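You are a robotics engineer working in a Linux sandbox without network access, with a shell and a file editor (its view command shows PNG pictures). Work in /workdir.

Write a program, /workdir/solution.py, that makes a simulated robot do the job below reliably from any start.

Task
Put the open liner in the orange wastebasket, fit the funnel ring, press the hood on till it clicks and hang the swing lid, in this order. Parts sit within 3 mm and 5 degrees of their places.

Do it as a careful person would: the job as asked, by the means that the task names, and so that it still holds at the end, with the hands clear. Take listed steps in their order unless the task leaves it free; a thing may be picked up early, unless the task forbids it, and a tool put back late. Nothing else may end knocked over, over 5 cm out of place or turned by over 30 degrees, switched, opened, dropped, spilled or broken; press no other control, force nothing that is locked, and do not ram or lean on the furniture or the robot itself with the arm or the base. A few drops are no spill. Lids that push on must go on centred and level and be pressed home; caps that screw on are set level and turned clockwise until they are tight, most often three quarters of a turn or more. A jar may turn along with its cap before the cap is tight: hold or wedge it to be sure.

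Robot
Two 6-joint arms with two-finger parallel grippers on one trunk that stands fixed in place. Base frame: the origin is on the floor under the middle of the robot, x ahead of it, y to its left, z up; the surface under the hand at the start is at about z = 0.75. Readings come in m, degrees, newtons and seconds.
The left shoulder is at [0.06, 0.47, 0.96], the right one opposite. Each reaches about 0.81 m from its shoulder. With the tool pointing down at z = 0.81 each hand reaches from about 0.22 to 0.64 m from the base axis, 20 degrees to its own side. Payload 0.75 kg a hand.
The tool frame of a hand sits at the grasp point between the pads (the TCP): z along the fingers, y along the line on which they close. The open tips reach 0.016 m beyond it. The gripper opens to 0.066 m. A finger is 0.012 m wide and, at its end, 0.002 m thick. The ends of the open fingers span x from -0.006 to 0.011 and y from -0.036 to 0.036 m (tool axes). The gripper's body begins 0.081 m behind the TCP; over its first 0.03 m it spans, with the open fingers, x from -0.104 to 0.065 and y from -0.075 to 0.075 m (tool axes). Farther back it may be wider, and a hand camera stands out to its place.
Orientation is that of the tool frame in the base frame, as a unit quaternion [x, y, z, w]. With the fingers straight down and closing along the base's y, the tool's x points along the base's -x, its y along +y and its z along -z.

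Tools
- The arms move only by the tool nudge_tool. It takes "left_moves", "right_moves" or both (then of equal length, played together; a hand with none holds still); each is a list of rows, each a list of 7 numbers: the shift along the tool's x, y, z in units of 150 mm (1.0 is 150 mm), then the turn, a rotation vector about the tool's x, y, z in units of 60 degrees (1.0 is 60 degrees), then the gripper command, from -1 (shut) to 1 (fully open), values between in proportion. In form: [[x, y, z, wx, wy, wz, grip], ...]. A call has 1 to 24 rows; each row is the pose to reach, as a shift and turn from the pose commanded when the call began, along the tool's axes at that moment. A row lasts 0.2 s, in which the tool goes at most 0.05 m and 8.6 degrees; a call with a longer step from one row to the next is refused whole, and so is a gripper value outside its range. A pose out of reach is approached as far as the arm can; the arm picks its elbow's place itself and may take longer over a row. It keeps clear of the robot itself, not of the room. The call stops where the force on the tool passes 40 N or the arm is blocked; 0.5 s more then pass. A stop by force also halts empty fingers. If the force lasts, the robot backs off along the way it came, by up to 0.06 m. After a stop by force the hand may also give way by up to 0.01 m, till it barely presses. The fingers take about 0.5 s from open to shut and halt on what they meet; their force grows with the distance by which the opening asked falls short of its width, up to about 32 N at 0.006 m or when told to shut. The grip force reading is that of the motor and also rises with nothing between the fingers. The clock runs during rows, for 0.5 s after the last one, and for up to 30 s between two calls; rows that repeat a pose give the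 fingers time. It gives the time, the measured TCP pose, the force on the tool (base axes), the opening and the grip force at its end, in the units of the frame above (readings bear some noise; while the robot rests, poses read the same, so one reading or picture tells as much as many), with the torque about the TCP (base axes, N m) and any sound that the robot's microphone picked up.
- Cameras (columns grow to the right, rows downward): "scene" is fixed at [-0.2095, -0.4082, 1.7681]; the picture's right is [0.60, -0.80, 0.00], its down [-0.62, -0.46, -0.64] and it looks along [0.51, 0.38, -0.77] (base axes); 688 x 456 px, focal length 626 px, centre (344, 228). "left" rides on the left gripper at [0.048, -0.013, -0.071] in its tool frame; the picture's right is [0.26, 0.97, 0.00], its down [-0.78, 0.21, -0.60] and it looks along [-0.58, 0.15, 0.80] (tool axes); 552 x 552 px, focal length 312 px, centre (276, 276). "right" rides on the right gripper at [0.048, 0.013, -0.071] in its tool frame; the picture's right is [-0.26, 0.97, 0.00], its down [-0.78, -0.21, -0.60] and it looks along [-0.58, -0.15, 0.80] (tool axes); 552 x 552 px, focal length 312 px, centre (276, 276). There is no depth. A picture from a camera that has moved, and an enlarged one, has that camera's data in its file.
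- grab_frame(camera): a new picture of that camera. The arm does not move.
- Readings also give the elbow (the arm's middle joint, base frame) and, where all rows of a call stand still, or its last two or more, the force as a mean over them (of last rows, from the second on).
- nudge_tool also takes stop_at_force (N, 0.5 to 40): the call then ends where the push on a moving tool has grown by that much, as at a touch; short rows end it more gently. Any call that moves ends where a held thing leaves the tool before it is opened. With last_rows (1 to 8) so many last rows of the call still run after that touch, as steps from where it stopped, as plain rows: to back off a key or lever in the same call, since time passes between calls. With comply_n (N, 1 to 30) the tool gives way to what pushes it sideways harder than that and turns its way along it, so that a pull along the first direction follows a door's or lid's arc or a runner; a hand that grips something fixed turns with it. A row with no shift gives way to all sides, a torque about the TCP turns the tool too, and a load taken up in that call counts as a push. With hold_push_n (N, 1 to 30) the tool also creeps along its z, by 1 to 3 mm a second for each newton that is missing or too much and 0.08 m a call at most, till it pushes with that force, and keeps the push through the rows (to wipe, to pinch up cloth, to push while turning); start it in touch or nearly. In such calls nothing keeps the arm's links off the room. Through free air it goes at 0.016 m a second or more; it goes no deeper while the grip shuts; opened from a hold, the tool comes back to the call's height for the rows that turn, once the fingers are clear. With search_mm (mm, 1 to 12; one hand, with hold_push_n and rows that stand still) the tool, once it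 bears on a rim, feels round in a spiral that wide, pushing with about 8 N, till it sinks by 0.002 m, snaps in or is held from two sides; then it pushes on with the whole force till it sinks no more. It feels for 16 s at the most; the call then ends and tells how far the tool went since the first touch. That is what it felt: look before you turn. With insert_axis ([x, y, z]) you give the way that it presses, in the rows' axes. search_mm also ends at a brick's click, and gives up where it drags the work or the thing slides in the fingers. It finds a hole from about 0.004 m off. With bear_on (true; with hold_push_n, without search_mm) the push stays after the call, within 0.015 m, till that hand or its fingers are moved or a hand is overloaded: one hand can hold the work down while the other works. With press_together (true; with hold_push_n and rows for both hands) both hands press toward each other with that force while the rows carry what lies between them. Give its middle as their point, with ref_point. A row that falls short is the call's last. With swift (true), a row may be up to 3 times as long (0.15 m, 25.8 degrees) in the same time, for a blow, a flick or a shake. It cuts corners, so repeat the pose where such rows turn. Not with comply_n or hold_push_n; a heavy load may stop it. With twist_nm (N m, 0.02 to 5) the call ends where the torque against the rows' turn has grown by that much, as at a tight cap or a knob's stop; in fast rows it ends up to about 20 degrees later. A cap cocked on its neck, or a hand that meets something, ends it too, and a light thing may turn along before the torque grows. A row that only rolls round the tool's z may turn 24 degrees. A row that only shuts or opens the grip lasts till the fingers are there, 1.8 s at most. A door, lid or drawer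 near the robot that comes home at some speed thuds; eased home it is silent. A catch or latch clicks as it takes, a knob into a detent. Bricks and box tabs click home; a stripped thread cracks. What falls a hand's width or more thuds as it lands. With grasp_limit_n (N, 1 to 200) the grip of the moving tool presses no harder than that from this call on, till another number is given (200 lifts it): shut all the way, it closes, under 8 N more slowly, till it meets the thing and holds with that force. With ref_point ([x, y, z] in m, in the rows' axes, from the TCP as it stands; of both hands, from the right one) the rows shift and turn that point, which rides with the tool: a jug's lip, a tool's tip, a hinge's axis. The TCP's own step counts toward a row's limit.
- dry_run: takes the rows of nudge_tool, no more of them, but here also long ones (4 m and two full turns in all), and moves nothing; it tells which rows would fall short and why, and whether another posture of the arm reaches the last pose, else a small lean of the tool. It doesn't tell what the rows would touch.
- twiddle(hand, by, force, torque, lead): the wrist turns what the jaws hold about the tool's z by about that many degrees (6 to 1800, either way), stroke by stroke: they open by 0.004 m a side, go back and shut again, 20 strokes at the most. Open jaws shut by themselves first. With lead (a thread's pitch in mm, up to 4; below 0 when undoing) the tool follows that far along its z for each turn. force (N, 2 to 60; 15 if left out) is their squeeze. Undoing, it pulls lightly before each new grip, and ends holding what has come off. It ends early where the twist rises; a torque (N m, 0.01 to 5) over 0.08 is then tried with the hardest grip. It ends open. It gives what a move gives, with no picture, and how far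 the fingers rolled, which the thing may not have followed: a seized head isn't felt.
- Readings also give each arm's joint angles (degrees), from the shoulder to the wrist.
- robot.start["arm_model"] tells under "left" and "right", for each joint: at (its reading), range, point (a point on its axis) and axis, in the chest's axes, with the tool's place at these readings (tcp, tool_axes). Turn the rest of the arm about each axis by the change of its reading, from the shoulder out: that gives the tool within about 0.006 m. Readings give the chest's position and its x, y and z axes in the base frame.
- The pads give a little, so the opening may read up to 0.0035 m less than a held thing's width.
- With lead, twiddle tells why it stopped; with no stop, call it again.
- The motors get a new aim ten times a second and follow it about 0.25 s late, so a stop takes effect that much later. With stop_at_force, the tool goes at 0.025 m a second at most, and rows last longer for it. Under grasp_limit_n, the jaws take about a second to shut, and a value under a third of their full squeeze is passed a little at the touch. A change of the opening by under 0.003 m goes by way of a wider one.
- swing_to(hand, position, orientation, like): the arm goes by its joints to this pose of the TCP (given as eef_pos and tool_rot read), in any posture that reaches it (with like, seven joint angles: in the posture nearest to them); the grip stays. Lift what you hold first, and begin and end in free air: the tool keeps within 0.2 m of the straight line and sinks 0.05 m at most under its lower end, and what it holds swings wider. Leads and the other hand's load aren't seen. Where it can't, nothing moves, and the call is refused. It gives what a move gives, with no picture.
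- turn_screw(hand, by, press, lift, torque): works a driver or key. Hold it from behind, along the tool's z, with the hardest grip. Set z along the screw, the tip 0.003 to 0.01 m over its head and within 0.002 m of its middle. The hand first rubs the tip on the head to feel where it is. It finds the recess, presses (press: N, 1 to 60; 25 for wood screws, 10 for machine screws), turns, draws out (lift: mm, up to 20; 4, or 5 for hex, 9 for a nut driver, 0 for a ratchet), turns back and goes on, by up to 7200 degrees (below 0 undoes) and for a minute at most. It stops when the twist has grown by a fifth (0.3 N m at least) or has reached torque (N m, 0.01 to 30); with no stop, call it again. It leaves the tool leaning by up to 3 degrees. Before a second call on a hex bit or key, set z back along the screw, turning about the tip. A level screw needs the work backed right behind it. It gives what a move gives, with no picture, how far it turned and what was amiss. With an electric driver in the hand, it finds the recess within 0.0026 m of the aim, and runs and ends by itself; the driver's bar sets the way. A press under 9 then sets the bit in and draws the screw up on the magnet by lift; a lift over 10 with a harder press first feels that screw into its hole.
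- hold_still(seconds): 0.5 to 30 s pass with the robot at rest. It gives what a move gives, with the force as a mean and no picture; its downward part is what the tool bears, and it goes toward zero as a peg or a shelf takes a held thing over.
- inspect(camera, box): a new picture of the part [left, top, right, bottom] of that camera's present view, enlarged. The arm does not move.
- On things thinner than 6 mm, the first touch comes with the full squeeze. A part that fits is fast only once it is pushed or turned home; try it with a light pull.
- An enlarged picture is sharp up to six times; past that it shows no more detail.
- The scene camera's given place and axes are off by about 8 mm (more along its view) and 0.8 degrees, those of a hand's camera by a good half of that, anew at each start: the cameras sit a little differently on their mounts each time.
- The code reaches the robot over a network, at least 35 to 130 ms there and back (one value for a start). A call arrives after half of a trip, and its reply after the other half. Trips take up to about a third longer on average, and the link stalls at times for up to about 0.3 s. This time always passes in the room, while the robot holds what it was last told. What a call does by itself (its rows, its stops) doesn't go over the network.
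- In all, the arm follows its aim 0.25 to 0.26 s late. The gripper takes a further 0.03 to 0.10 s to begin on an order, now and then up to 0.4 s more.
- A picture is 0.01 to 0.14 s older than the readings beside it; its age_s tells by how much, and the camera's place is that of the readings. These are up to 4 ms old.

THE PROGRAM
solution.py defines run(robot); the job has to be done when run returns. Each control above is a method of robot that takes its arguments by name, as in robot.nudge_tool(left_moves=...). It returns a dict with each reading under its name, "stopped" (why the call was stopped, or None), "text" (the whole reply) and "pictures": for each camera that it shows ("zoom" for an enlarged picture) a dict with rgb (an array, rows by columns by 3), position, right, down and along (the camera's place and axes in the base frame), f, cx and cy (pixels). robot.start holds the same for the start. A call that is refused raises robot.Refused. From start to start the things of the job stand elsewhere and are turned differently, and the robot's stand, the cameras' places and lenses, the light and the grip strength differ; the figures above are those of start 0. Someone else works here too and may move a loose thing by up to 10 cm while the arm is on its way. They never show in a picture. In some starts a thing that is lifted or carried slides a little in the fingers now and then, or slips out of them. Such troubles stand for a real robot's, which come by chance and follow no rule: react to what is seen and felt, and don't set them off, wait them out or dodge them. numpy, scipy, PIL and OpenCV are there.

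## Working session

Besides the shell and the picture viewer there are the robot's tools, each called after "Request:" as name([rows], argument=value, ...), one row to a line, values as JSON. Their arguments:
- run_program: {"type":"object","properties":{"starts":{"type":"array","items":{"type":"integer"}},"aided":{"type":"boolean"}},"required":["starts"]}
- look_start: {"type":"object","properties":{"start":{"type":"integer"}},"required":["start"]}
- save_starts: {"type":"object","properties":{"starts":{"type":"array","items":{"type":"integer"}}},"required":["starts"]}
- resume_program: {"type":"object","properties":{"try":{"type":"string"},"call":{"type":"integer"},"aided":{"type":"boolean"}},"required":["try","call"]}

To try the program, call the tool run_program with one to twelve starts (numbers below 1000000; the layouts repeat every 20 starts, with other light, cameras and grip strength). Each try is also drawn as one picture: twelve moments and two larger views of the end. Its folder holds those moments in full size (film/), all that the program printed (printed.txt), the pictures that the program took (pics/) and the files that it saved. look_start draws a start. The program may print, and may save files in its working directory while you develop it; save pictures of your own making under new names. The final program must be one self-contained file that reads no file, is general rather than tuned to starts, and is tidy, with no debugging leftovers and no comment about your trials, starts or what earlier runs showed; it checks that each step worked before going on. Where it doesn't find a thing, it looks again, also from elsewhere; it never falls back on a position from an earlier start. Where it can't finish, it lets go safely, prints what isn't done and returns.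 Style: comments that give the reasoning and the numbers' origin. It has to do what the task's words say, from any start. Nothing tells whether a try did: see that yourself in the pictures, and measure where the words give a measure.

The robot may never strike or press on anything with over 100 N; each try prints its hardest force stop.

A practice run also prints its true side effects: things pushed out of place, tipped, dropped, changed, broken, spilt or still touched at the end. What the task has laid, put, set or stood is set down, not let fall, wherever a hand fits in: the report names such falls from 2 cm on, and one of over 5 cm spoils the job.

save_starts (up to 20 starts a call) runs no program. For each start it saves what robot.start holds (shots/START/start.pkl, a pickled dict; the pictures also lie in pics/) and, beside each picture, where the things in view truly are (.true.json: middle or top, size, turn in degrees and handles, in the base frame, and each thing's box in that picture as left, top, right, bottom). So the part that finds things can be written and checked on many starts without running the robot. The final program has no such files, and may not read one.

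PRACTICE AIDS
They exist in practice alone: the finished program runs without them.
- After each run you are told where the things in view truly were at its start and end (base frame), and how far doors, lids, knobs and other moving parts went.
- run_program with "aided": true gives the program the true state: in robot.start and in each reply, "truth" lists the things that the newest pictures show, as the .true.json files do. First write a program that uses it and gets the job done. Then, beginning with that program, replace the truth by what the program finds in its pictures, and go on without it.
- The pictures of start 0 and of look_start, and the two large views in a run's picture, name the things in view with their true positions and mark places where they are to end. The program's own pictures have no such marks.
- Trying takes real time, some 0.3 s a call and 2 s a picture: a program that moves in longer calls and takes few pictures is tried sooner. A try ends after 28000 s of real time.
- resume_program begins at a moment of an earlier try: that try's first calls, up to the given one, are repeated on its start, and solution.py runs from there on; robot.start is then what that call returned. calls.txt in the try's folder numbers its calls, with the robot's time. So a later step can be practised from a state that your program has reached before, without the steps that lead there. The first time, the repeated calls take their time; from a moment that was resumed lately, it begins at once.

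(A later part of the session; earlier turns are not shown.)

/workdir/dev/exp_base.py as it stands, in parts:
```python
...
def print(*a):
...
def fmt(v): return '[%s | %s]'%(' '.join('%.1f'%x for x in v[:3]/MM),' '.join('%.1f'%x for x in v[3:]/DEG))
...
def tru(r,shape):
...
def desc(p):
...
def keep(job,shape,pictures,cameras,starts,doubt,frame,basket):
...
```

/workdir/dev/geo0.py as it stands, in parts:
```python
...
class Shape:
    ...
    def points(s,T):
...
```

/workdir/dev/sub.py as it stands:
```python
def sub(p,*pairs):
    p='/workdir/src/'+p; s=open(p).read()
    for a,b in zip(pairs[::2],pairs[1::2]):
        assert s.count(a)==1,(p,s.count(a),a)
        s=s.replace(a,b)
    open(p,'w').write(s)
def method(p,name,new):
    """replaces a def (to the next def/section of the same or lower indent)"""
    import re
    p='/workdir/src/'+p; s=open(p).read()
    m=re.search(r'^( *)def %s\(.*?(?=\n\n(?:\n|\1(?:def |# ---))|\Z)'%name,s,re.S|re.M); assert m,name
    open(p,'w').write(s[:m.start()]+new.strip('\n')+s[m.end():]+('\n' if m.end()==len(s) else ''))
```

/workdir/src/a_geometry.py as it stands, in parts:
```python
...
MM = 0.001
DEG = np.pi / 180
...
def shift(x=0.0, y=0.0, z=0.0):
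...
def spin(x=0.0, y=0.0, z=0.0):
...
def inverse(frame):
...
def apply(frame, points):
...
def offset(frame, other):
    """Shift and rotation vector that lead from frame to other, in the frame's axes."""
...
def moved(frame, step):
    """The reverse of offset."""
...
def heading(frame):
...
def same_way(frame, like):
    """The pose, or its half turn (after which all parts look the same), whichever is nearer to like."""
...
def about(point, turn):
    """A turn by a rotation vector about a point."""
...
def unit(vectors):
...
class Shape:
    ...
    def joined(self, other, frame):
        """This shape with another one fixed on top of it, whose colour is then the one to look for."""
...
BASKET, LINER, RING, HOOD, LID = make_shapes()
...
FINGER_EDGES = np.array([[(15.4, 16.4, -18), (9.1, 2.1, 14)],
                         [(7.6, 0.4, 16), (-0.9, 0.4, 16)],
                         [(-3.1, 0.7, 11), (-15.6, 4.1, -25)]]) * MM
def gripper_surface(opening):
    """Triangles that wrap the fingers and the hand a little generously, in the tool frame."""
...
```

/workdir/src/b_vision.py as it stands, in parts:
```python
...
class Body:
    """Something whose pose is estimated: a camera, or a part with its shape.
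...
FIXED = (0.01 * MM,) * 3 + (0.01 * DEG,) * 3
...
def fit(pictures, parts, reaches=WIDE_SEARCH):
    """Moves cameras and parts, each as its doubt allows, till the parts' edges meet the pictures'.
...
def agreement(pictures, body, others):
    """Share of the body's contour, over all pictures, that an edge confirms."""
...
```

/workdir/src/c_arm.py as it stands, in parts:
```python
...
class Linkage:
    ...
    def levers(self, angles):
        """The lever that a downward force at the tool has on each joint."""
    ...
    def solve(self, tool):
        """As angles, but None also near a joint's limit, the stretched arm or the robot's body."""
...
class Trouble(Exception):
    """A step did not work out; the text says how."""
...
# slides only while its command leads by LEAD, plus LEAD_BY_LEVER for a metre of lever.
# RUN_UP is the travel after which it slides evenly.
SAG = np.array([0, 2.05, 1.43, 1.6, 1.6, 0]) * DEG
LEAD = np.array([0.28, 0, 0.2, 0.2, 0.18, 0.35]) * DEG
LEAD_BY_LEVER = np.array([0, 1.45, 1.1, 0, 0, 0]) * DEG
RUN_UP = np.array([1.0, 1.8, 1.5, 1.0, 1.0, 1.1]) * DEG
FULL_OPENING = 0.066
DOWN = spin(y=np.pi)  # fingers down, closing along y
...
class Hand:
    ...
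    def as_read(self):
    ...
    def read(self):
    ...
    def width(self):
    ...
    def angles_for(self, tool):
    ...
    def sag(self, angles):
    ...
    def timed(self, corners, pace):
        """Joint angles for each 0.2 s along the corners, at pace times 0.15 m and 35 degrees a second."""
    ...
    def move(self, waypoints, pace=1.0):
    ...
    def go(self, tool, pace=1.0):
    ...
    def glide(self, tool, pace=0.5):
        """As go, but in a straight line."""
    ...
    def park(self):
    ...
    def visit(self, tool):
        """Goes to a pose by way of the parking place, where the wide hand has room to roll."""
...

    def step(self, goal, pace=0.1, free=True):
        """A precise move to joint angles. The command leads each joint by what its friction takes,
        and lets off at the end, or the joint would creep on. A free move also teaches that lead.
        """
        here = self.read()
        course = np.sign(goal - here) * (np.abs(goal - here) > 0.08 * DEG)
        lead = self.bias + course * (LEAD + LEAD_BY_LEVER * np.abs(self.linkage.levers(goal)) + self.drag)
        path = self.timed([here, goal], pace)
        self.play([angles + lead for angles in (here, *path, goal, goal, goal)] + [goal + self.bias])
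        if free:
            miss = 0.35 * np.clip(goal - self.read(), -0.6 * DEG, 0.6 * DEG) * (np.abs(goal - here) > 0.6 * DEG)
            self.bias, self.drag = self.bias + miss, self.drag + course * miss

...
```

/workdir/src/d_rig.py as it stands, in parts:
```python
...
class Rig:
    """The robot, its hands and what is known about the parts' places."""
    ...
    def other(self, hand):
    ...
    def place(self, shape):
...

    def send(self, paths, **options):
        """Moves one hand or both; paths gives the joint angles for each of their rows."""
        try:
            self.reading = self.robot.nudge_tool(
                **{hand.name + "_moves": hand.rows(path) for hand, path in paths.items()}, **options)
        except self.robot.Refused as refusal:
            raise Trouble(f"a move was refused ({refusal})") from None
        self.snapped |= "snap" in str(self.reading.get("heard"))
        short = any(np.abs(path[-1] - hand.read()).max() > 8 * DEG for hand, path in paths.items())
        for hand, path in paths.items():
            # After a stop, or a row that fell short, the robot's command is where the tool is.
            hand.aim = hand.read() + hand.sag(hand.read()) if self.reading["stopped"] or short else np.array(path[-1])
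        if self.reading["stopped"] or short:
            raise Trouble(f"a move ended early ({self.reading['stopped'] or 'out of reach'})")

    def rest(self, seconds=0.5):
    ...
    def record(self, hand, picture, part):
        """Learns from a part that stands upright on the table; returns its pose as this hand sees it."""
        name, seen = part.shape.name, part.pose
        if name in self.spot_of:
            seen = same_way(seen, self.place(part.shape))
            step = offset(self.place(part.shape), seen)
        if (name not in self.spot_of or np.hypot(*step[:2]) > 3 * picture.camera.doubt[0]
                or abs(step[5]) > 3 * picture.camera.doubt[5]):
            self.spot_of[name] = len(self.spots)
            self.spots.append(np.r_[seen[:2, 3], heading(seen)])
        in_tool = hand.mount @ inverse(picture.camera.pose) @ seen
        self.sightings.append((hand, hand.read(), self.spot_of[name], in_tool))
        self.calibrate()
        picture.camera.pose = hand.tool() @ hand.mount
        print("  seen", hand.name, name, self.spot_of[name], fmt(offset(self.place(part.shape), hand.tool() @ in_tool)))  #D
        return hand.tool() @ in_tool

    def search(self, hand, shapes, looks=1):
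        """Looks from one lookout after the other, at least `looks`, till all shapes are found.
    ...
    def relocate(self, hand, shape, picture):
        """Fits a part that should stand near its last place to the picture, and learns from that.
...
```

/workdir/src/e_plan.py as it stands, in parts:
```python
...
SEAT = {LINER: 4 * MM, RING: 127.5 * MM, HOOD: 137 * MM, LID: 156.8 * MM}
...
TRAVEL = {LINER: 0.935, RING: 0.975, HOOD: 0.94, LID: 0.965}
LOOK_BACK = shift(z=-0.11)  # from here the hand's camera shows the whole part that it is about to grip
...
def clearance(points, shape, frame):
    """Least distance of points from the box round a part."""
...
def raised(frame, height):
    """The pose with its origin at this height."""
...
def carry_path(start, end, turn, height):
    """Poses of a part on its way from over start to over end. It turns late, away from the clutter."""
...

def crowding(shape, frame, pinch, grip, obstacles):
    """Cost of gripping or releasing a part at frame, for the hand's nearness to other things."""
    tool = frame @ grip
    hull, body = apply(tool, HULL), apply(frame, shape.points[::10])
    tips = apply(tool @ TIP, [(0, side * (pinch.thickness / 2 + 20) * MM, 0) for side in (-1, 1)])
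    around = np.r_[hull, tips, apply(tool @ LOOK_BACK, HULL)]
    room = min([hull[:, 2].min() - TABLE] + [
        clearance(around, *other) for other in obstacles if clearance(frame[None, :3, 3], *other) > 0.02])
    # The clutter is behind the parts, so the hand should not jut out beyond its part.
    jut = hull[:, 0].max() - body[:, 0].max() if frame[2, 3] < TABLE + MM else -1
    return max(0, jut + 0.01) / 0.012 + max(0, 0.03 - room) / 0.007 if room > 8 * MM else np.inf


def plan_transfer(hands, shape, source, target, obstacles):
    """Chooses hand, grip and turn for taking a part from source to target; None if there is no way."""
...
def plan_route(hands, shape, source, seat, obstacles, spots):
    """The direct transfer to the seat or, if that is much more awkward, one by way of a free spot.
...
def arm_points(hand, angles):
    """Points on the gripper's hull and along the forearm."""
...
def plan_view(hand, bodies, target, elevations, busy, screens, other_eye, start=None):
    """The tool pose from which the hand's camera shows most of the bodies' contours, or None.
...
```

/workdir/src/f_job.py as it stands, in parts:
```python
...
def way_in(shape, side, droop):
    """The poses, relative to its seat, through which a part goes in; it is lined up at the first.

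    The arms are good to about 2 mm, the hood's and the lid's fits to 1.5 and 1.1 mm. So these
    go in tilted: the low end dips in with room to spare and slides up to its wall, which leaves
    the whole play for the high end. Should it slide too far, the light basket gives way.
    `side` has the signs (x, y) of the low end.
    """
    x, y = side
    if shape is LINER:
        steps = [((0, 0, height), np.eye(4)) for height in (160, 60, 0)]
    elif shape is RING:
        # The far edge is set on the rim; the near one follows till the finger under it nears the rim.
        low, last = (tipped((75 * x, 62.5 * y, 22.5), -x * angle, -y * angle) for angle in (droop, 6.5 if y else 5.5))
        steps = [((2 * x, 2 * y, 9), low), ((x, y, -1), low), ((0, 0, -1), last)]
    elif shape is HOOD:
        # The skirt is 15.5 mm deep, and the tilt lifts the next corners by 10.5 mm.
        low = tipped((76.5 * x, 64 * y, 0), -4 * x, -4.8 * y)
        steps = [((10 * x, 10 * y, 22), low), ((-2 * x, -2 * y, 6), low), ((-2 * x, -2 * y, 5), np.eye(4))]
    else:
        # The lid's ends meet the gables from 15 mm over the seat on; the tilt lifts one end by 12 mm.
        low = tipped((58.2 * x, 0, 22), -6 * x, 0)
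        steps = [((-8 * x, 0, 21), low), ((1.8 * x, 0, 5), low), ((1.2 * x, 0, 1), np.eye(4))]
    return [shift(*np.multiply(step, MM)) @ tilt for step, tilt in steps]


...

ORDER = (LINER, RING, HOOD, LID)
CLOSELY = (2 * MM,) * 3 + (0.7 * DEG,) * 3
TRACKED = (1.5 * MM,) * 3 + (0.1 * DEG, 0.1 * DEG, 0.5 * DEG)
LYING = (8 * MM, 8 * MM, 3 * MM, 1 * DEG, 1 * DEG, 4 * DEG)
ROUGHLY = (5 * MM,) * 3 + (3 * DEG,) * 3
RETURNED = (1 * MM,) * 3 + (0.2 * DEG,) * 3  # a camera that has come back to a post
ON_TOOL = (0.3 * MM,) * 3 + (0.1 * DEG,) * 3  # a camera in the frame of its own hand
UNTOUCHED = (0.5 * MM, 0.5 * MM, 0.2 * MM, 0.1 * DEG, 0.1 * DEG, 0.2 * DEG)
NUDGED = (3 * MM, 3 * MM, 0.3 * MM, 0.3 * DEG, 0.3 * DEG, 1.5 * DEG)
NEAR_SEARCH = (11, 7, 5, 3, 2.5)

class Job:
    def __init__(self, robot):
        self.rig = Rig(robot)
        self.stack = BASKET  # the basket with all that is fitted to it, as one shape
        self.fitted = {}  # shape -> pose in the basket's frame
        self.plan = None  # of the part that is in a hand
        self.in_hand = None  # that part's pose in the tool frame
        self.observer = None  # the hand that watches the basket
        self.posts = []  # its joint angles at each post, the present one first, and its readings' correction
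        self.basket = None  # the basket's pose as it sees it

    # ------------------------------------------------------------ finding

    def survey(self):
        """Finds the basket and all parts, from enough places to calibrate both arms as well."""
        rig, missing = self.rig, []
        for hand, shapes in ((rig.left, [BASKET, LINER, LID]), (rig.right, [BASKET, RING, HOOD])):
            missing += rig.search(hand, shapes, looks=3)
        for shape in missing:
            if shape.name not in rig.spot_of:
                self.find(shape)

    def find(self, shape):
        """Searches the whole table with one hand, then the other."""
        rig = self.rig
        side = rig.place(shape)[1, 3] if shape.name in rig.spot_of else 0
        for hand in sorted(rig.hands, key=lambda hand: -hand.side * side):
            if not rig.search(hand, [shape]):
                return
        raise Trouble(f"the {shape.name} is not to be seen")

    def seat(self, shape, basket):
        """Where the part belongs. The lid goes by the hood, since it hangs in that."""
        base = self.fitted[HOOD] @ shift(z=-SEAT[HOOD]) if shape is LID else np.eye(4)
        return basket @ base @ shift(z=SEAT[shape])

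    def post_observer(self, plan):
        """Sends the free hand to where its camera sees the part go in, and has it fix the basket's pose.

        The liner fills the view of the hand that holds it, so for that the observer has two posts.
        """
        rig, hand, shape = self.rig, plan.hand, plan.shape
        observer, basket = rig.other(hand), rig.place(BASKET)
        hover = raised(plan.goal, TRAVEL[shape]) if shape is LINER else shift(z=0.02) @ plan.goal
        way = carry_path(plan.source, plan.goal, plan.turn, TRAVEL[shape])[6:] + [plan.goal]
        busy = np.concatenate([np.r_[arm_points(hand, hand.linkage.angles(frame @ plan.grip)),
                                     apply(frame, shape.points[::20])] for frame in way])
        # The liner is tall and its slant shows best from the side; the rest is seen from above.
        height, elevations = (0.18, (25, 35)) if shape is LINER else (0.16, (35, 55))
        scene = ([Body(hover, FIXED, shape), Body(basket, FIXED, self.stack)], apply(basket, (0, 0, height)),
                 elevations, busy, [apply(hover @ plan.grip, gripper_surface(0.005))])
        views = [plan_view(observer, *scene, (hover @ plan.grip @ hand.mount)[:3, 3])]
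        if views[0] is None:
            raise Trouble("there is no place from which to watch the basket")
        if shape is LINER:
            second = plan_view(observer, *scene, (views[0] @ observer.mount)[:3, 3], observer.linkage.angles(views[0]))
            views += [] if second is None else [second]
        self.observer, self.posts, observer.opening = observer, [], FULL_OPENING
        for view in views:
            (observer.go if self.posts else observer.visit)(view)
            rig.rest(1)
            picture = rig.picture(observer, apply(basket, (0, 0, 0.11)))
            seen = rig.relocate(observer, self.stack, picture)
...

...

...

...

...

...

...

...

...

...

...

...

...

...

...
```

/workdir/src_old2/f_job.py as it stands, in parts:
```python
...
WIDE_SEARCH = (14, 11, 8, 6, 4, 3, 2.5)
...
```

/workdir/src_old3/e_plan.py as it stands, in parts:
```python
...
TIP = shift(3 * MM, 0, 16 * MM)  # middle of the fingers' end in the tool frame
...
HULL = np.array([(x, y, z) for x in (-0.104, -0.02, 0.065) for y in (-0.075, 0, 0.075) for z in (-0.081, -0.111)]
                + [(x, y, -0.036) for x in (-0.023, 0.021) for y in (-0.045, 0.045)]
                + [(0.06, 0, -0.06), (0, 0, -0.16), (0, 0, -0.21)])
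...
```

View /workdir/v/edge.png

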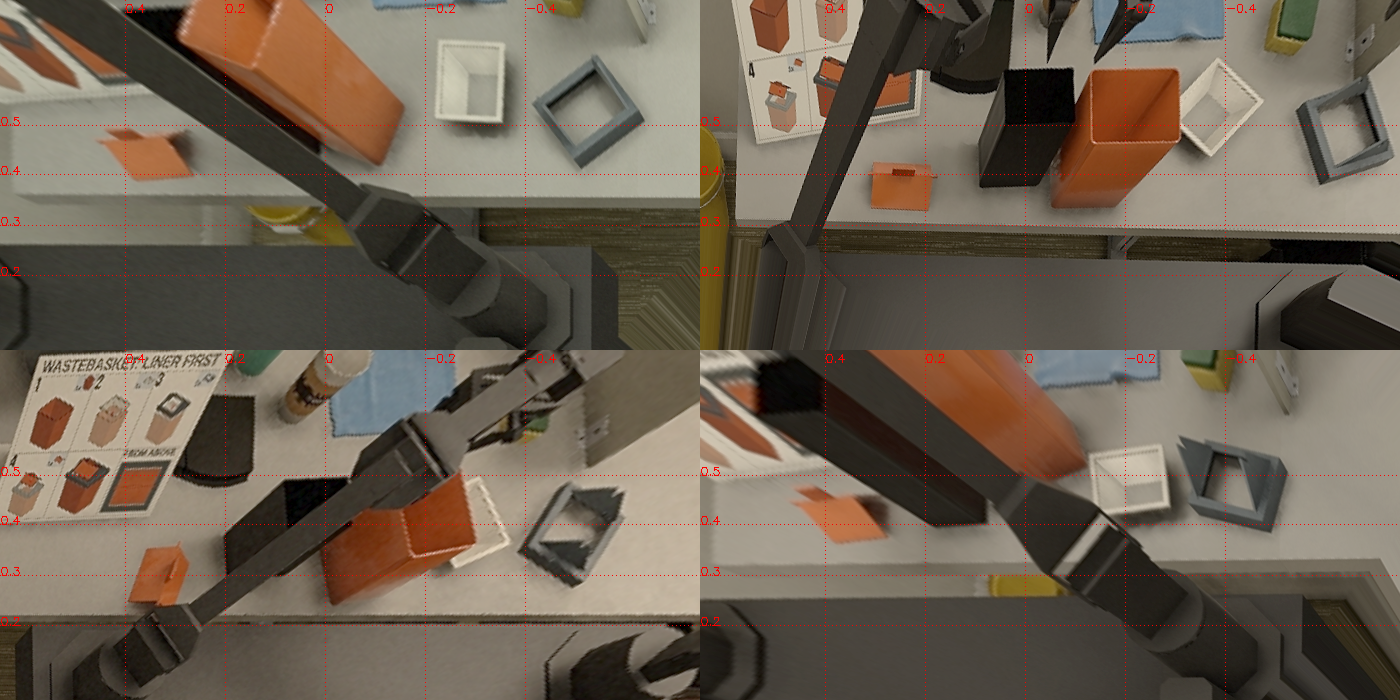

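```bash
cd /workdir/dev; python3 - <<'E'
from sub import *
import re
s=open('/workdir/src/c_arm.py').read()
s=s[:s.index('    def step(self')]+'''    def step(self, goal, pace, free):
        """A precise move to joint angles, good to about 1 mm. The command leads each joint by what
        its friction takes, and lets off at the end, or the joint would creep on.

        What a move through free air misses by goes half into the next one's lead.
        """
        here = self.read()
        course = np.sign(goal - here) * (np.abs(goal - here) > 0.08 * DEG)
        lead = self.bias + course * (LEAD + LEAD_BY_LEVER * np.abs(self.linkage.levers(goal)) + self.drag)
        path = [here, *self.timed([here, goal], pace), goal, goal, goal]
        self.play([angles + lead for angles in path] + [goal + self.bias])
        if free:
            miss = np.clip(goal - self.read(), -0.6 * DEG, 0.6 * DEG) * (np.abs(goal - here) > 0.25 * DEG) / 4
            self.bias, self.drag = self.bias + miss, self.drag + course * miss

    def follow(self, tool, pace=0.1, free=False):
        """Goes precisely along a straight line, in steps of 25 mm at most."""
        start = self.tool()
        way = offset(start, tool)
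        for share in np.linspace(0, 1, int(np.linalg.norm(way[:3]) / 0.025) + 2)[1:]:
            self.step(self.angles_for(moved(start, way * share)), pace, free)

    def land(self, tool, pace=0.2):
        """As follow, through free air, with up to three more steps to get within 0.8 mm sideways."""
        for _ in range(4):
            self.follow(tool, pace, free=True)
            if np.linalg.norm((self.tool() - tool)[:3, 3] * (1, 1, 0.5)) < 0.8 * MM:
                break
'''
s=s.replace("# RUN_UP is the travel after which it slides evenly.\n","").replace("RUN_UP = np.array([1.0, 1.8, 1.5, 1.0, 1.0, 1.1]) * DEG\n","")
open('/workdir/src/c_arm.py','w').write(s)
sub('d_rig.py','''    def send(self, paths''','''    def new_spot(self, shape, frame):
        """Notes that a part has come to stand elsewhere."""
        self.spot_of[shape.name] = len(self.spots)
        self.spots.append(np.r_[frame[:2, 3], heading(frame)])

    def send(self, paths''','''            self.spot_of[name] = len(self.spots)
            self.spots.append(np.r_[seen[:2, 3], heading(seen)])
''','''            self.new_spot(part.shape, seen)
''')
s=open('/workdir/src/e_plan.py').read()
s+='''

def plan_press(hands, hood):
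    """Tool poses that set both hands' shut fingers on opposite points of the hood's plate, or None.

    The hood clicks only if it goes down level, and its middle is open, so it takes two hands.
    Each keeps 25 mm to its own side of an upright plane through the hood's middle.
    """
    planes = np.array([(np.sin(angle), np.cos(angle), 0) for angle in np.arange(-60, 61, 15) * DEG])
    options = []
    for x, y in itertools.product((0, -30, 30, -55, 55), (-57, 57)):
        choices = []
        for hand in hands:
            point = apply(hood, np.array([x * hand.side, y * hand.side, 18]) * MM)
            homeward = np.arctan2(*(hand.linkage.base[:3, 3] - point)[1::-1])
            costs, tools = [np.full(len(planes), np.inf)], [None]
            for lean, veer, roll in itertools.product(range(8, 57, 12), (-35, 0, 35), range(0, 360, 30)):
                tool = (shift(*point) @ spin(z=homeward + veer * DEG) @ spin(y=lean * DEG)
                        @ spin(z=roll * DEG) @ DOWN @ inverse(TIP))
                hull = apply(tool, HULL)
                room = (hand.side * (hull - hood[:3, 3]) @ planes.T).min(0)
                fingers = apply(tool, FINGER_EDGES[::2, :].reshape(-1, 3))
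                if room.max() < 0.025 or clearance(np.r_[hull], HOOD, hood) < 5 * MM or fingers[:, 2].min() < point[2] - 4 * MM:
                    continue
                angles = hand.linkage.solve(tool)
                if angles is not None and hand.linkage.solve(shift(z=0.03) @ tool) is not None:
                    stretch = max(0, 55 * DEG - angles[2]) / (8 * DEG)
                    jut = max(0, hull[:, 0].max() - hood[0, 3] - 0.08) / 0.02
                    costs.append(np.where(room < 0.025, np.inf, (lean / 25) ** 2 + stretch + jut + abs(x) / 60))
                    tools.append(tool)
            choices.append([(cost.min(), tools[cost.argmin()]) for cost in np.transpose(costs)])
        options += [(left[0] + right[0], [left[1], right[1]]) for left, right in zip(*choices)]
    cost, tools = min(options, key=lambda option: option[0])
    return tools if cost < np.inf else None
'''
open('/workdir/src/e_plan.py','w').write(s)
sub('e_plan.py','''                fingers = apply(tool, FINGER_EDGES[::2, :].reshape(-1, 3))
                if room.max() < 0.025 or clearance(np.r_[hull], HOOD, hood) < 5 * MM or fingers[:, 2].min() < point[2] - 4 * MM:
                    continue
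''','''                # The fingers must not lean over the opening, where the gables are.
                if room.max() < 0.025 or tool[:3, 2] @ hood[:3, 1] * np.sign(y * hand.side) > 0.15:
                    continue
''','''def crowding(shape''','''def over_rim(tool, opening):
    """How high the fingers' backs pass over the basket's rim; the tool pose is in the basket's frame."""
    backs = [(np.linspace(*FINGER_EDGES[0], 30) + (0, opening / 2, 0)) * (x, y, 1) for x in (-0.5, 1) for y in (-1, 1)]
    backs = apply(tool, np.concatenate(backs))
    return backs[(np.abs(backs[:, :2]) > (71.8 * MM, 59.3 * MM)).any(1), 2].min(initial=1) - BASKET.size[2]


def crowding(shape''')
s=open('/workdir/src/f_job.py').read()
head=s[:s.index('class Job:')]
head=head.replace("steps = [((2 * x, 2 * y, 9), low), ((x, y, -1), low), ((0, 0, -1), last)]","steps = [((2 * x, 2 * y, 9), low), ((1.5 * x, 1.5 * y, -1), low), ((1.5 * x, 1.5 * y, -1), last)]")
body='''class Job:
    def __init__(self, robot):
        self.rig = Rig(robot)
        self.stack = BASKET  # the basket with all that is fitted to it, as one shape
        self.fitted = {}  # shape -> pose in the basket's frame
        self.loose = None  # that pose of the present part, once it has been let go on the basket
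        self.plan = None  # of the part that is in a hand
        self.in_hand = None  # that part's pose in the tool frame
        self.trail = []  # joint angles by which it was carried
        self.vacated = []  # where parts stood on the table
        self.observer = None  # the hand that watches the basket
        self.posts = []  # its joint angles at each post, the present one first, and its readings' correction
        self.basket = None  # the basket's pose as it sees it

    # ------------------------------------------------------------ finding

    def survey(self):
        """Looks for the basket and all parts, from enough places to calibrate both arms as well."""
        rig = self.rig
        for hand, shapes in ((rig.left, [BASKET, LINER, LID]), (rig.right, [BASKET, RING, HOOD])):
            rig.search(hand, shapes, looks=3)

    def find(self, shape):
        """Searches the whole table with one hand, then the other."""
        rig = self.rig
        side = rig.place(shape)[1, 3] if shape.name in rig.spot_of else 0
        for hand in sorted(rig.hands, key=lambda hand: -hand.side * side):
            if not rig.search(hand, [shape]):
                return
        raise Trouble(f"the {shape.name} is not to be seen")

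    def seat(self, shape, basket):
        return basket @ shift(z=SEAT[shape])

    def whole(self, shape):
        """The basket with all that is on it."""
        return self.stack if self.loose is None else self.stack.joined(shape, self.loose)

    def obstacles(self, shape):
        return [(other, self.rig.place(other)) for other in (self.stack, *ORDER)
                if other is not shape and other not in self.fitted and other.name in self.rig.spot_of]

    def post_observer(self, plan):
        """Finds the free hand two posts from which its camera sees the part go in, since one view
        tells depth poorly, and has it fix the basket's pose from each."""
        rig, hand, shape = self.rig, plan.hand, plan.shape
        observer, basket = rig.other(hand), rig.place(BASKET)
        hover = raised(plan.goal, TRAVEL[shape]) if shape is LINER else shift(z=0.02) @ plan.goal
        way = carry_path(plan.source, plan.goal, plan.turn, TRAVEL[shape])[6:] + [plan.goal]
        busy = np.concatenate([np.r_[arm_points(hand, hand.linkage.angles(frame @ plan.grip)),
                                     apply(frame, shape.points[::20])] for frame in way])
        # The liner is tall and its slant shows best from the side; the rest is seen from above.
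        height, elevations = (0.18, (25, 35)) if shape is LINER else (0.16, (35, 55))
        scene = ([Body(hover, FIXED, shape), Body(basket, FIXED, self.stack)], apply(basket, (0, 0, height)),
                 elevations, busy, [apply(hover @ plan.grip, gripper_surface(0.005))])
        first = plan_view(observer, *scene, (hover @ plan.grip @ hand.mount)[:3, 3])
        if first is None:
            raise Trouble("there is no place from which to watch the basket")
        second = plan_view(observer, *scene, (first @ observer.mount)[:3, 3], observer.linkage.angles(first))
        hand.park()
        self.observer, self.posts, observer.opening = observer, [], FULL_OPENING
        for view in [first] if second is None else [first, second]:
            (observer.go if self.posts else observer.visit)(view)
            rig.rest(1)
            picture = rig.picture(observer, apply(basket, (0, 0, 0.11)))
            seen = rig.relocate(observer, self.whole(shape), picture)
            correction = inverse(seen) @ picture.camera.pose @ inverse(observer.as_read() @ observer.mount)
            self.posts.insert(0, (observer.aim, correction))
            print("  post", (apply(inverse(basket), (view @ observer.mount)[:3, 3]) / MM).round())  #D
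        self.basket = rig.place(BASKET)
        self.posts = [(angles, self.basket @ correction) for angles, correction in self.posts]

    # ------------------------------------------------------------ fetching

    def pick(self, plan):
        """Grips the part, looking again on the way down and just before the fingers close."""
        rig, hand, shape, source = self.rig, plan.hand, plan.shape, plan.source
        # Under the ring's flange, and between liner and basket, there is little room for a finger.
        play = 6 if shape is LINER and self.loose is not None else 16 if shape is RING else 24
        hand.opening = min(FULL_OPENING, (plan.pinch.thickness + play) * MM)
        hand.visit(source @ plan.grip @ LOOK_BACK)
        if self.loose is None and shape is not LINER:  # too little of the liner shows to learn from
            source = same_way(rig.relocate(hand, shape, rig.picture(hand)), source)
        else:
            source = self.confirm(hand, shape, source)
        hand.glide(source @ plan.grip @ shift(z=-0.035))
        for attempt in range(3):
            found = self.confirm(hand, shape, source)
            if attempt and np.linalg.norm(offset(found @ plan.grip, hand.tool())[:3]) < 2.5 * MM:
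                break
            source = found
            hand.land(source @ plan.grip)
        print("  landed", fmt(offset(found @ plan.grip, hand.tool())))  #D
        self.plan, self.in_hand, self.trail = plan._replace(source=found), inverse(plan.grip), []
        hand.grip(0)
        print("  width", hand.width(), rig.reading[hand.name + "_grasp_force"])  #D
        self.check_grip()
        if self.loose is None:
            hand.glide(shift(z=0.04) @ hand.tool(), 0.25)
        else:
            hand.follow(shift(z=0.024) @ hand.tool(), 0.2)
        hand.glide(raised(found, TRAVEL[shape]) @ plan.grip)
        self.check_grip()

    def confirm(self, hand, shape, frame):
        """Checks in a new picture that a part still lies near frame; returns the pose refined."""
        picture, fits = self.rig.picture(hand), []
        picture.camera.doubt = np.array(ON_TOOL)
        body, within = (shape, np.eye(4)) if self.loose is None else (self.whole(shape), self.loose)
        for doubt, reaches in ((CLOSELY, NEAR_SEARCH), (LYING, WIDE_SEARCH)):
            part = Body(frame @ inverse(within), doubt, body)
            fit([picture], [part], reaches)
            fits.append((*picture.support(part), part.pose @ within))
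            print("  confirm %.2f/%d" % fits[-1][:2], fmt(offset(frame, fits[-1][2])))  #D
            if fits[-1][0] > 0.8:
                break
        support, count, found = max(fits, key=lambda entry: entry[0])
        if support < 0.6 and count > 25:
            raise Trouble(f"the {shape.name} is not where it was")
        return found if count > 25 else frame

    def holding(self):
        """The pads give, so the opening reads a little under the part's thickness."""
        thickness = self.plan.pinch.thickness * MM
        return max(0.5 * MM, thickness - 5 * MM) < self.plan.hand.width() < thickness + 4 * MM

    def check_grip(self):
        if not self.holding():
            raise Trouble(f"the {self.plan.shape.name} is not in the fingers")

    def carry(self, end):
        """Takes the held part to over end, turning it the way that was planned."""
        plan = self.plan
        turn = plan.turn + (heading(end) - heading(plan.source) - plan.turn + np.pi) % (2 * np.pi) - np.pi
        self.trail = [plan.hand.angles_for(frame @ plan.grip)
                      for frame in carry_path(plan.source, end, turn, TRAVEL[plan.shape])]
        plan.hand.move(self.trail, 0.6)
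        self.check_grip()

    def set_down(self, frame):
        """Lowers the held part and lets it go."""
        plan = self.plan
        plan.hand.glide(shift(z=0.02) @ frame @ plan.grip, 0.3)
        plan.hand.follow(frame @ plan.grip)
        self.release()

    def release(self):
        """Opens the fingers by no more than there is room for, and takes the hand away."""
        shape, hand = self.plan.shape, self.plan.hand
        hand.grip(hand.width() + {LINER: 2.5, RING: 7}.get(shape, 12) * MM)
        self.plan = None
        # The fingers leave as straight up as their pads allow, since moving along the wall would drag
        # the part. The ring rests on the lower finger, which therefore leaves a little flatter.
        closing = hand.tool()[:3, 1]
        way = unit((0, 0, 1) - closing * closing[2]) - 0.27 * closing * np.sign(closing[2]) * (shape is RING)
        hand.follow(shift(*0.024 * unit(way)) @ hand.tool())
        hand.glide(shift(*0.015 * unit(way)) @ hand.tool(), 0.2)
        hand.opening = min(hand.opening + 0.01, FULL_OPENING)
        hand.park()

    def put_back(self):
        """After a mishap: a part that is still held goes back whence it came, and both hands get clear."""
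        plan = self.plan
        if plan and self.holding():
            hand = plan.hand
            if self.trail:
                hand.glide(raised(hand.tool(), hand.linkage.tool(self.trail[-1] + hand.error)[2, 3]), 0.25)
                nearest = np.abs(self.trail - hand.read()).max(1).argmin()
                hand.move(self.trail[nearest::-1], 0.6)
            self.set_down(plan.source)
        elif plan:
            self.release()
        for hand in self.rig.hands:
            if hand.tool()[2, 3] < 0.96:
                hand.glide(hand.tool() @ shift(z=-0.035), 0.2)
            hand.park()

    # ------------------------------------------------------------ fitting

    def measure(self, shape, starts, basket_doubt, doubt=ROUGHLY):
        """Fits a part, from the best of several first guesses, and the basket to new pictures.

        The observer has seen the basket uncovered from its posts, so its views are the reference.
        """
        rig, observer, pictures = self.rig, self.observer, []
        middle = apply(starts[0], (0, 0, shape.size[2] / 2)) * 0.6 + apply(self.basket, (0, 0, 0.1)) * 0.4
        for angles, correction in self.posts:
            if pictures:
                observer.move([angles])
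            rig.rest()
            pictures.append(rig.picture(observer, middle, 0.125 + 0.4 * max(0, middle[2] - 0.9)))
            pictures[-1].camera = Body(correction @ observer.as_read() @ observer.mount,
                                       FIXED if len(self.posts) == 1 else RETURNED)
        self.posts.reverse()
        watching = list(pictures)
        if self.plan and shape is not LINER:  # the liner fills the view of the hand that holds it
            pictures.append(rig.picture(self.plan.hand))
        cameras, fits = [picture.camera.pose for picture in pictures], []
        for start in starts:
            for picture, camera in zip(pictures, cameras):
                picture.camera.pose = camera
            bodies = part, stack = Body(start, doubt, shape), Body(self.basket, basket_doubt, self.stack)
            fit(pictures, bodies)
            fits.append((agreement(watching, part, bodies), agreement(watching, stack, bodies), part.pose, stack.pose))
            notes = (notes if len(fits) > 1 else []) + [(sum(fits[-1][:2]), len(fits), " ".join("%.2f/%d" % p.support(b, bodies) for p in pictures for b in bodies), "cam", fmt(offset(cameras[-1], pictures[-1].camera.pose)), "basket", fmt(offset(self.basket, stack.pose)))]  #D
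            if fits[-1][0] > 0.76 and fits[-1][1] > 0.6:
                break
        *shares, frame, basket = max(fits, key=lambda entry: entry[0] + entry[1])
        print("  fit %d of" % len(fits), *max(notes)[1:]); keep(self, shape, pictures, cameras, starts, basket_doubt, frame, basket)  #D
        if shares[0] < 0.55 or shares[1] < 0.45:
            raise Trouble(f"the {shape.name} and the basket do not show as they should")
        self.basket = basket
        return frame

    def measure_held(self, basket_doubt=UNTOUCHED, doubt=ROUGHLY):
        """As measure, for the part in the hand, which may have swung or slid about the pinch."""
        self.check_grip()
        plan, tool = self.plan, self.plan.hand.tool()
        pinch, frame = apply(tool @ TIP, (0, 0, -8 * MM)), tool @ self.in_hand
        # It droops about the pinched wall, by giving way, and swings about the closing line, by slipping.
        axis = unit(np.cross((0, 0, 1), tool[:3, 1])) * np.sign(tool[:3, 1] @ (frame[:3, 3] - pinch))
        starts = [about(pinch, axis * droop * DEG) @ frame for droop in (0, 7, -7, 14, 21)]
        starts += [shift(z=-6 * MM) @ start for start in starts[:2]]
        starts += [about(pinch, tool[:3, 1] * swing * DEG) @ frame for swing in (-10, 10, -20, 20)]
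        held = self.measure(plan.shape, starts[:1] if doubt is TRACKED else starts, basket_doubt, doubt)
        self.in_hand = inverse(plan.hand.tool()) @ held
        print("  in hand", fmt(offset(inverse(plan.grip), self.in_hand)), "at", fmt(offset(same_way(self.seat(plan.shape, self.basket), held), held)), plan.hand.width()); tru(self.rig.reading, plan.shape)  #D
        return held

    def tools_in(self):
        """The held part's poses on its way in, and the tool poses that bring it there."""
        plan, shape, tool = self.plan, self.plan.shape, self.plan.hand.tool()
        held = tool @ self.in_hand
        seat = same_way(self.seat(shape, self.basket), held)
        across = np.array([plan.pinch.closing == 0, plan.pinch.closing == 90])
        side = np.where((plan.grip @ TIP)[:2, 3] > 0, -1, 1)  # the end away from the fingers
        if shape is HOOD:
            # Its low corner pushes the ring back where that juts out over the rim.
            jut = (inverse(seat) @ self.basket @ self.fitted[RING])[:2, 3]
            side = np.where(np.abs(jut) > 0.7 * MM, np.sign(jut), side)
        droop = np.arcsin(-held[2, :2] @ (side * across)) / DEG
        frames = [seat @ step for step in way_in(shape, side * across if shape is RING else side, max(droop, 7))]
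        tools = [frame @ inverse(self.in_hand) for frame in frames]
        if shape is RING:
            # Its grip is a hinge, so the hand need not turn as the near edge comes down.
            hinge = np.r_[-side * across * (RING.size[:2] - 4.4 * MM), RING.size[2]]
            tools[2] = shift(*apply(frames[2], hinge) - apply(frames[1], hinge)) @ tools[1]
        if shape is LINER:
            # It is let go short of the floor, by 15 mm at most, before the outer finger's back meets the rim.
            lift = shift(z=np.clip(-0.7 * MM - over_rim(inverse(self.basket) @ tools[2], 3.6 * MM), 1 * MM, 15 * MM))
            frames[2], tools[2] = lift @ frames[2], lift @ tools[2]
        return frames, tools

    def line_up(self, basket_doubt):
        """Brings the held part to the start of its way in, and corrects that by the pictures."""
        hand = self.plan.hand
        for attempt in range(5):
            held = self.measure_held(basket_doubt if attempt == 0 else UNTOUCHED)
            frames, tools = self.tools_in()
            miss = offset(frames[0], held)
            print("  miss", fmt(miss))  #D
            # What is left is made good on the way in; it only has to be small enough to be measured alike.
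            if np.abs(miss / np.repeat([2.5 * MM, 1.5 * DEG], 3)).max() < 1 + attempt / 4:
                return tools
            hand.land(tools[0])
        raise Trouble(f"the {self.plan.shape.name} cannot be lined up")

    def insert(self):
        """Puts the held part in its seat; backs out and tries again if it has caught on an edge."""
        plan, hand, shape = self.plan, self.plan.hand, self.plan.shape
        if shape is RING:
            droop = (54 - plan.pinch.slant) * DEG
            axis = unit(np.cross((plan.grip @ TIP)[:3, 3] * (plan.pinch.closing == 0, plan.pinch.closing == 90, 0), (0, 0, -1)))
            self.in_hand = self.in_hand @ about(apply(plan.grip @ TIP, (0, 0, -0.013)), -axis * droop)
        for attempt in range(3):
            tools = self.line_up(NUDGED if attempt else UNTOUCHED)
            if shape is LINER:
                hand.land(tools[1], 0.25)
                self.measure_held(doubt=TRACKED)
                hand.land(self.tools_in()[1][2])
            else:
                hand.follow(tools[1])
                hand.follow(tools[2])
            grip = self.in_hand
            if shape is RING:
                self.in_hand = inverse(hand.tool()) @ self.tools_in()[0][2]
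            held = self.measure_held(NUDGED, TRACKED if shape is LINER else ROUGHLY)
            goal = self.tools_in()[0][2]
            proud = (apply(inverse(goal) @ held, shape.points) - shape.points)[:, 2].max()
            print("  went in", fmt(offset(goal, held)), "highest %.1f" % (proud / MM), self.rig.reading[hand.name + "_contact_force"])  #D
            if proud < {LINER: 12, RING: 7, HOOD: 6, LID: 5}[shape] * MM:
                return
            hand.follow(shift(z=0.01) @ tools[0], 0.2)
            self.in_hand = grip
        raise Trouble(f"the {shape.name} does not go in")

    def inspect(self, shape):
        """Measures how the part sits on the basket."""
        seat = self.seat(shape, self.basket)
        self.rig.rest(1)
        starts = [seat] + [seat @ shift(z=4 * MM) @ about((0, 0, shape.size[2] / 2), (x * 6 * DEG, y * 6 * DEG, 0))
                           for x, y in ((1, 0), (-1, 0), (0, 1), (0, -1))]
        frame = self.measure(shape, starts, NUDGED)
        self.loose = inverse(self.basket) @ same_way(frame, self.basket)
        self.rig.new_spot(BASKET, self.basket)
        print("  sits", fmt(offset(self.seat(shape, np.eye(4)), self.loose)))  #D
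        self.rig.rest(); tru(self.rig.reading, shape)  #D

    def sits(self, shape):
        """Whether the part is in its seat, with 0.5 mm and a degree to spare for the measuring.

        The hood may stand 3 mm higher before it is pressed.
        """
        if self.loose is None:
            return False
        middle = shift(z=shape.size[2] / 2)
        miss = offset(self.seat(shape, np.eye(4)) @ middle, self.loose @ middle)
        return np.hypot(*miss[:2]) < 2.5 * MM and abs(miss[2]) < 4 * MM and np.linalg.norm(miss[3:]) < 4 * DEG

    def press(self):
        """Presses the hood down with both hands, harder step by step, till it is heard to click."""
        rig = self.rig
        tools = plan_press(rig.hands, self.seat(HOOD, rig.place(BASKET)))
        if tools is None:
            raise Trouble("the hands cannot both reach the hood")
        print("  press", *(fmt(offset(self.seat(HOOD, rig.place(BASKET)), tool @ TIP @ DOWN)) for tool in tools))  #D
        for hand in rig.hands:
            hand.park()
        for hand, tool in zip(rig.hands, tools):
            hand.opening = 0
            hand.visit(shift(z=0.028) @ tool)
            hand.land(shift(z=6 * MM) @ tool)
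        goals = {hand: hand.angles_for(tool) + hand.bias for hand, tool in zip(rig.hands, tools)}
        rig.snapped = False
        # A command that is off by a multiple of the sag makes the soft joints push straight down,
        # and as hard with either hand.
        for push in np.arange(0.5, 4, 0.25):
            rig.send({hand: np.linspace(hand.aim, goal + push * hand.sag(goal), 4)[1:] for hand, goal in goals.items()})
            print("  push", push, *(rig.reading[h.name + "_contact_force"] for h in rig.hands), *(((h.tool() - t)[:3, 3] / MM).round(1) for h, t in zip(rig.hands, tools))); tru(rig.reading, HOOD)  #D
            if rig.snapped:
                break
        rig.send({hand: np.linspace(hand.aim, hand.angles_for(shift(z=0.028) @ tool), 8)[1:]
                  for hand, tool in zip(rig.hands, tools)})
        for hand in rig.hands:
            hand.park()
        if not rig.snapped:
            raise Trouble("the hood does not click")

    # ------------------------------------------------------------ the whole

    def choose(self, shape):
        """The plan that brings the part to its seat, after moving it to within the other hand's reach if need be."""
        rig, basket = self.rig, self.rig.place(BASKET)
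        seat = self.seat(shape, basket)
        if self.loose is not None:
            route = [plan_transfer(rig.hands, shape, basket @ self.loose, seat, self.obstacles(shape))]
        else:
            self.vacated.append(rig.place(shape)[:2, 3])
            route = plan_route(rig.hands, shape, rig.place(shape), seat, self.obstacles(shape), self.vacated)
        print("==", shape.name, [desc(plan) for plan in route], rig.reading["time_s"])  #D
        if len(route) > 1:
            rig.other(route[0].hand).park()
            self.pick(route[0])
            self.carry(route[0].goal)
            self.set_down(route[0].goal)
            rig.new_spot(shape, route[0].goal)
            self.find(shape)
            route = [plan_transfer(rig.hands, shape, rig.place(shape), seat, self.obstacles(shape))]
        if not route or route[0] is None:
            raise Trouble(f"neither hand can take the {shape.name} to its seat")
        return route[0]

    def mount(self, shape):
        """Takes the part from the table, or from where it sits askew, and puts it in its seat."""
        plan = self.choose(shape)
        self.post_observer(plan)
        self.pick(plan)
        self.carry(same_way(self.seat(shape, self.basket), plan.goal))
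        self.insert()
        self.release()
        self.loose = self.seat(shape, np.eye(4))
        self.inspect(shape)

    def take_stock(self, shape):
        """Finds the basket and the part anew, be it on the table or on the basket."""
        rig = self.rig
        self.put_back()
        self.find(self.whole(shape))
        if self.loose is None:
            self.find(shape)
        else:
            seat = self.seat(shape, rig.place(BASKET))
            plan = plan_transfer(rig.hands, shape, seat, seat, self.obstacles(shape))
            if plan is None:
                raise Trouble("the basket is out of reach")
            self.post_observer(plan)
            self.inspect(shape)

    def complete(self, shape):
        """Fits one part; after a mishap it takes stock and tries again."""
        unsure = shape.name not in self.rig.spot_of or BASKET.name not in self.rig.spot_of
        for attempt in range(TRIES):
            try:
                if unsure:
                    self.take_stock(shape)
                unsure = False
                if not self.sits(shape):
                    self.mount(shape)
                if self.sits(shape) or (shape is LINER and attempt > 1):
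                    if shape is HOOD:
                        self.press()
                    # Hood and lid snap and settle into place more exactly than the pictures can tell.
                    self.fitted[shape] = self.loose if shape in (LINER, RING) else self.seat(shape, np.eye(4))
                    self.stack, self.loose = self.stack.joined(shape, self.fitted[shape]), None
                    return
                print(f"The {shape.name} sits askew; once more.")
            except Trouble as trouble:
                print(f"Trouble: {trouble}.")
                unsure = True
        raise Trouble(f"the {shape.name} is not in place after {TRIES} tries")


def run(robot):
    job = Job(robot)
    try:
        job.survey()
        for shape in ORDER:
            job.complete(shape)
    except Trouble as trouble:
        print(f"Giving up: {trouble}.")
    try:
        job.put_back()
    except Trouble as trouble:
        print(f"The hands are not parked: {trouble}.")
    missing = [shape.name for shape in ORDER if shape not in job.fitted]
    print("Not done: " + ", ".join(missing) if missing else "Done.")
'''
head=head.replace("ORDER = (LINER, RING, HOOD, LID)\n","ORDER = (LINER, RING, HOOD, LID)\nTRIES = 5\n")
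open('/workdir/src/f_job.py','w').write(head+body)
E
cat t_route.py
```

```text
from t_plan import *
for st in range(20):
    rig=fake(st); T=truth(st); out=[]; t=time.time(); job=Job.__new__(Job); job.rig=rig; job.stack=BASKET
    for k,sh in enumerate(ORDER):
        obst=[(o,T[o]) for o in (BASKET,)+ORDER[k+1:]]
        r=plan_route(rig.hands,sh,T[sh],T[BASKET]@shift(z=SEAT[sh]),obst,[T[o][:2,3] for o in ORDER[:k+1]])
        if len(r)!=1 or r[0].cost>11: out.append(sh.name[-5:]+' '+' + '.join(map(desc,r)))
        if r:
            plan=r[-1]; hand=plan.hand; shape=sh; basket=T[BASKET]; ob=rig.other(hand)
            hover = raised(plan.goal, TRAVEL[shape]) if shape is LINER else shift(z=0.02) @ plan.goal
            way = carry_path(plan.source, plan.goal, plan.turn, TRAVEL[shape])[6:] + [plan.goal]
            busy = np.concatenate([np.r_[arm_points(hand, hand.linkage.angles(frame @ plan.grip)), apply(frame, shape.points[::20])] for frame in way])
            view = plan_view(ob, [Body(hover, FIXED, shape), Body(basket, FIXED, BASKET)], apply(basket, (0, 0, 0.16)), (35, 55), busy, [apply(hover @ plan.grip, gripper_surface(0.005))], (hover @ plan.grip @ hand.mount)[:3, 3])
            if view is None: out.append(sh.name+' NOVIEW')
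    print('%2d'%st,' | '.join(out),'%.0fs'%(time.time()-t))
```

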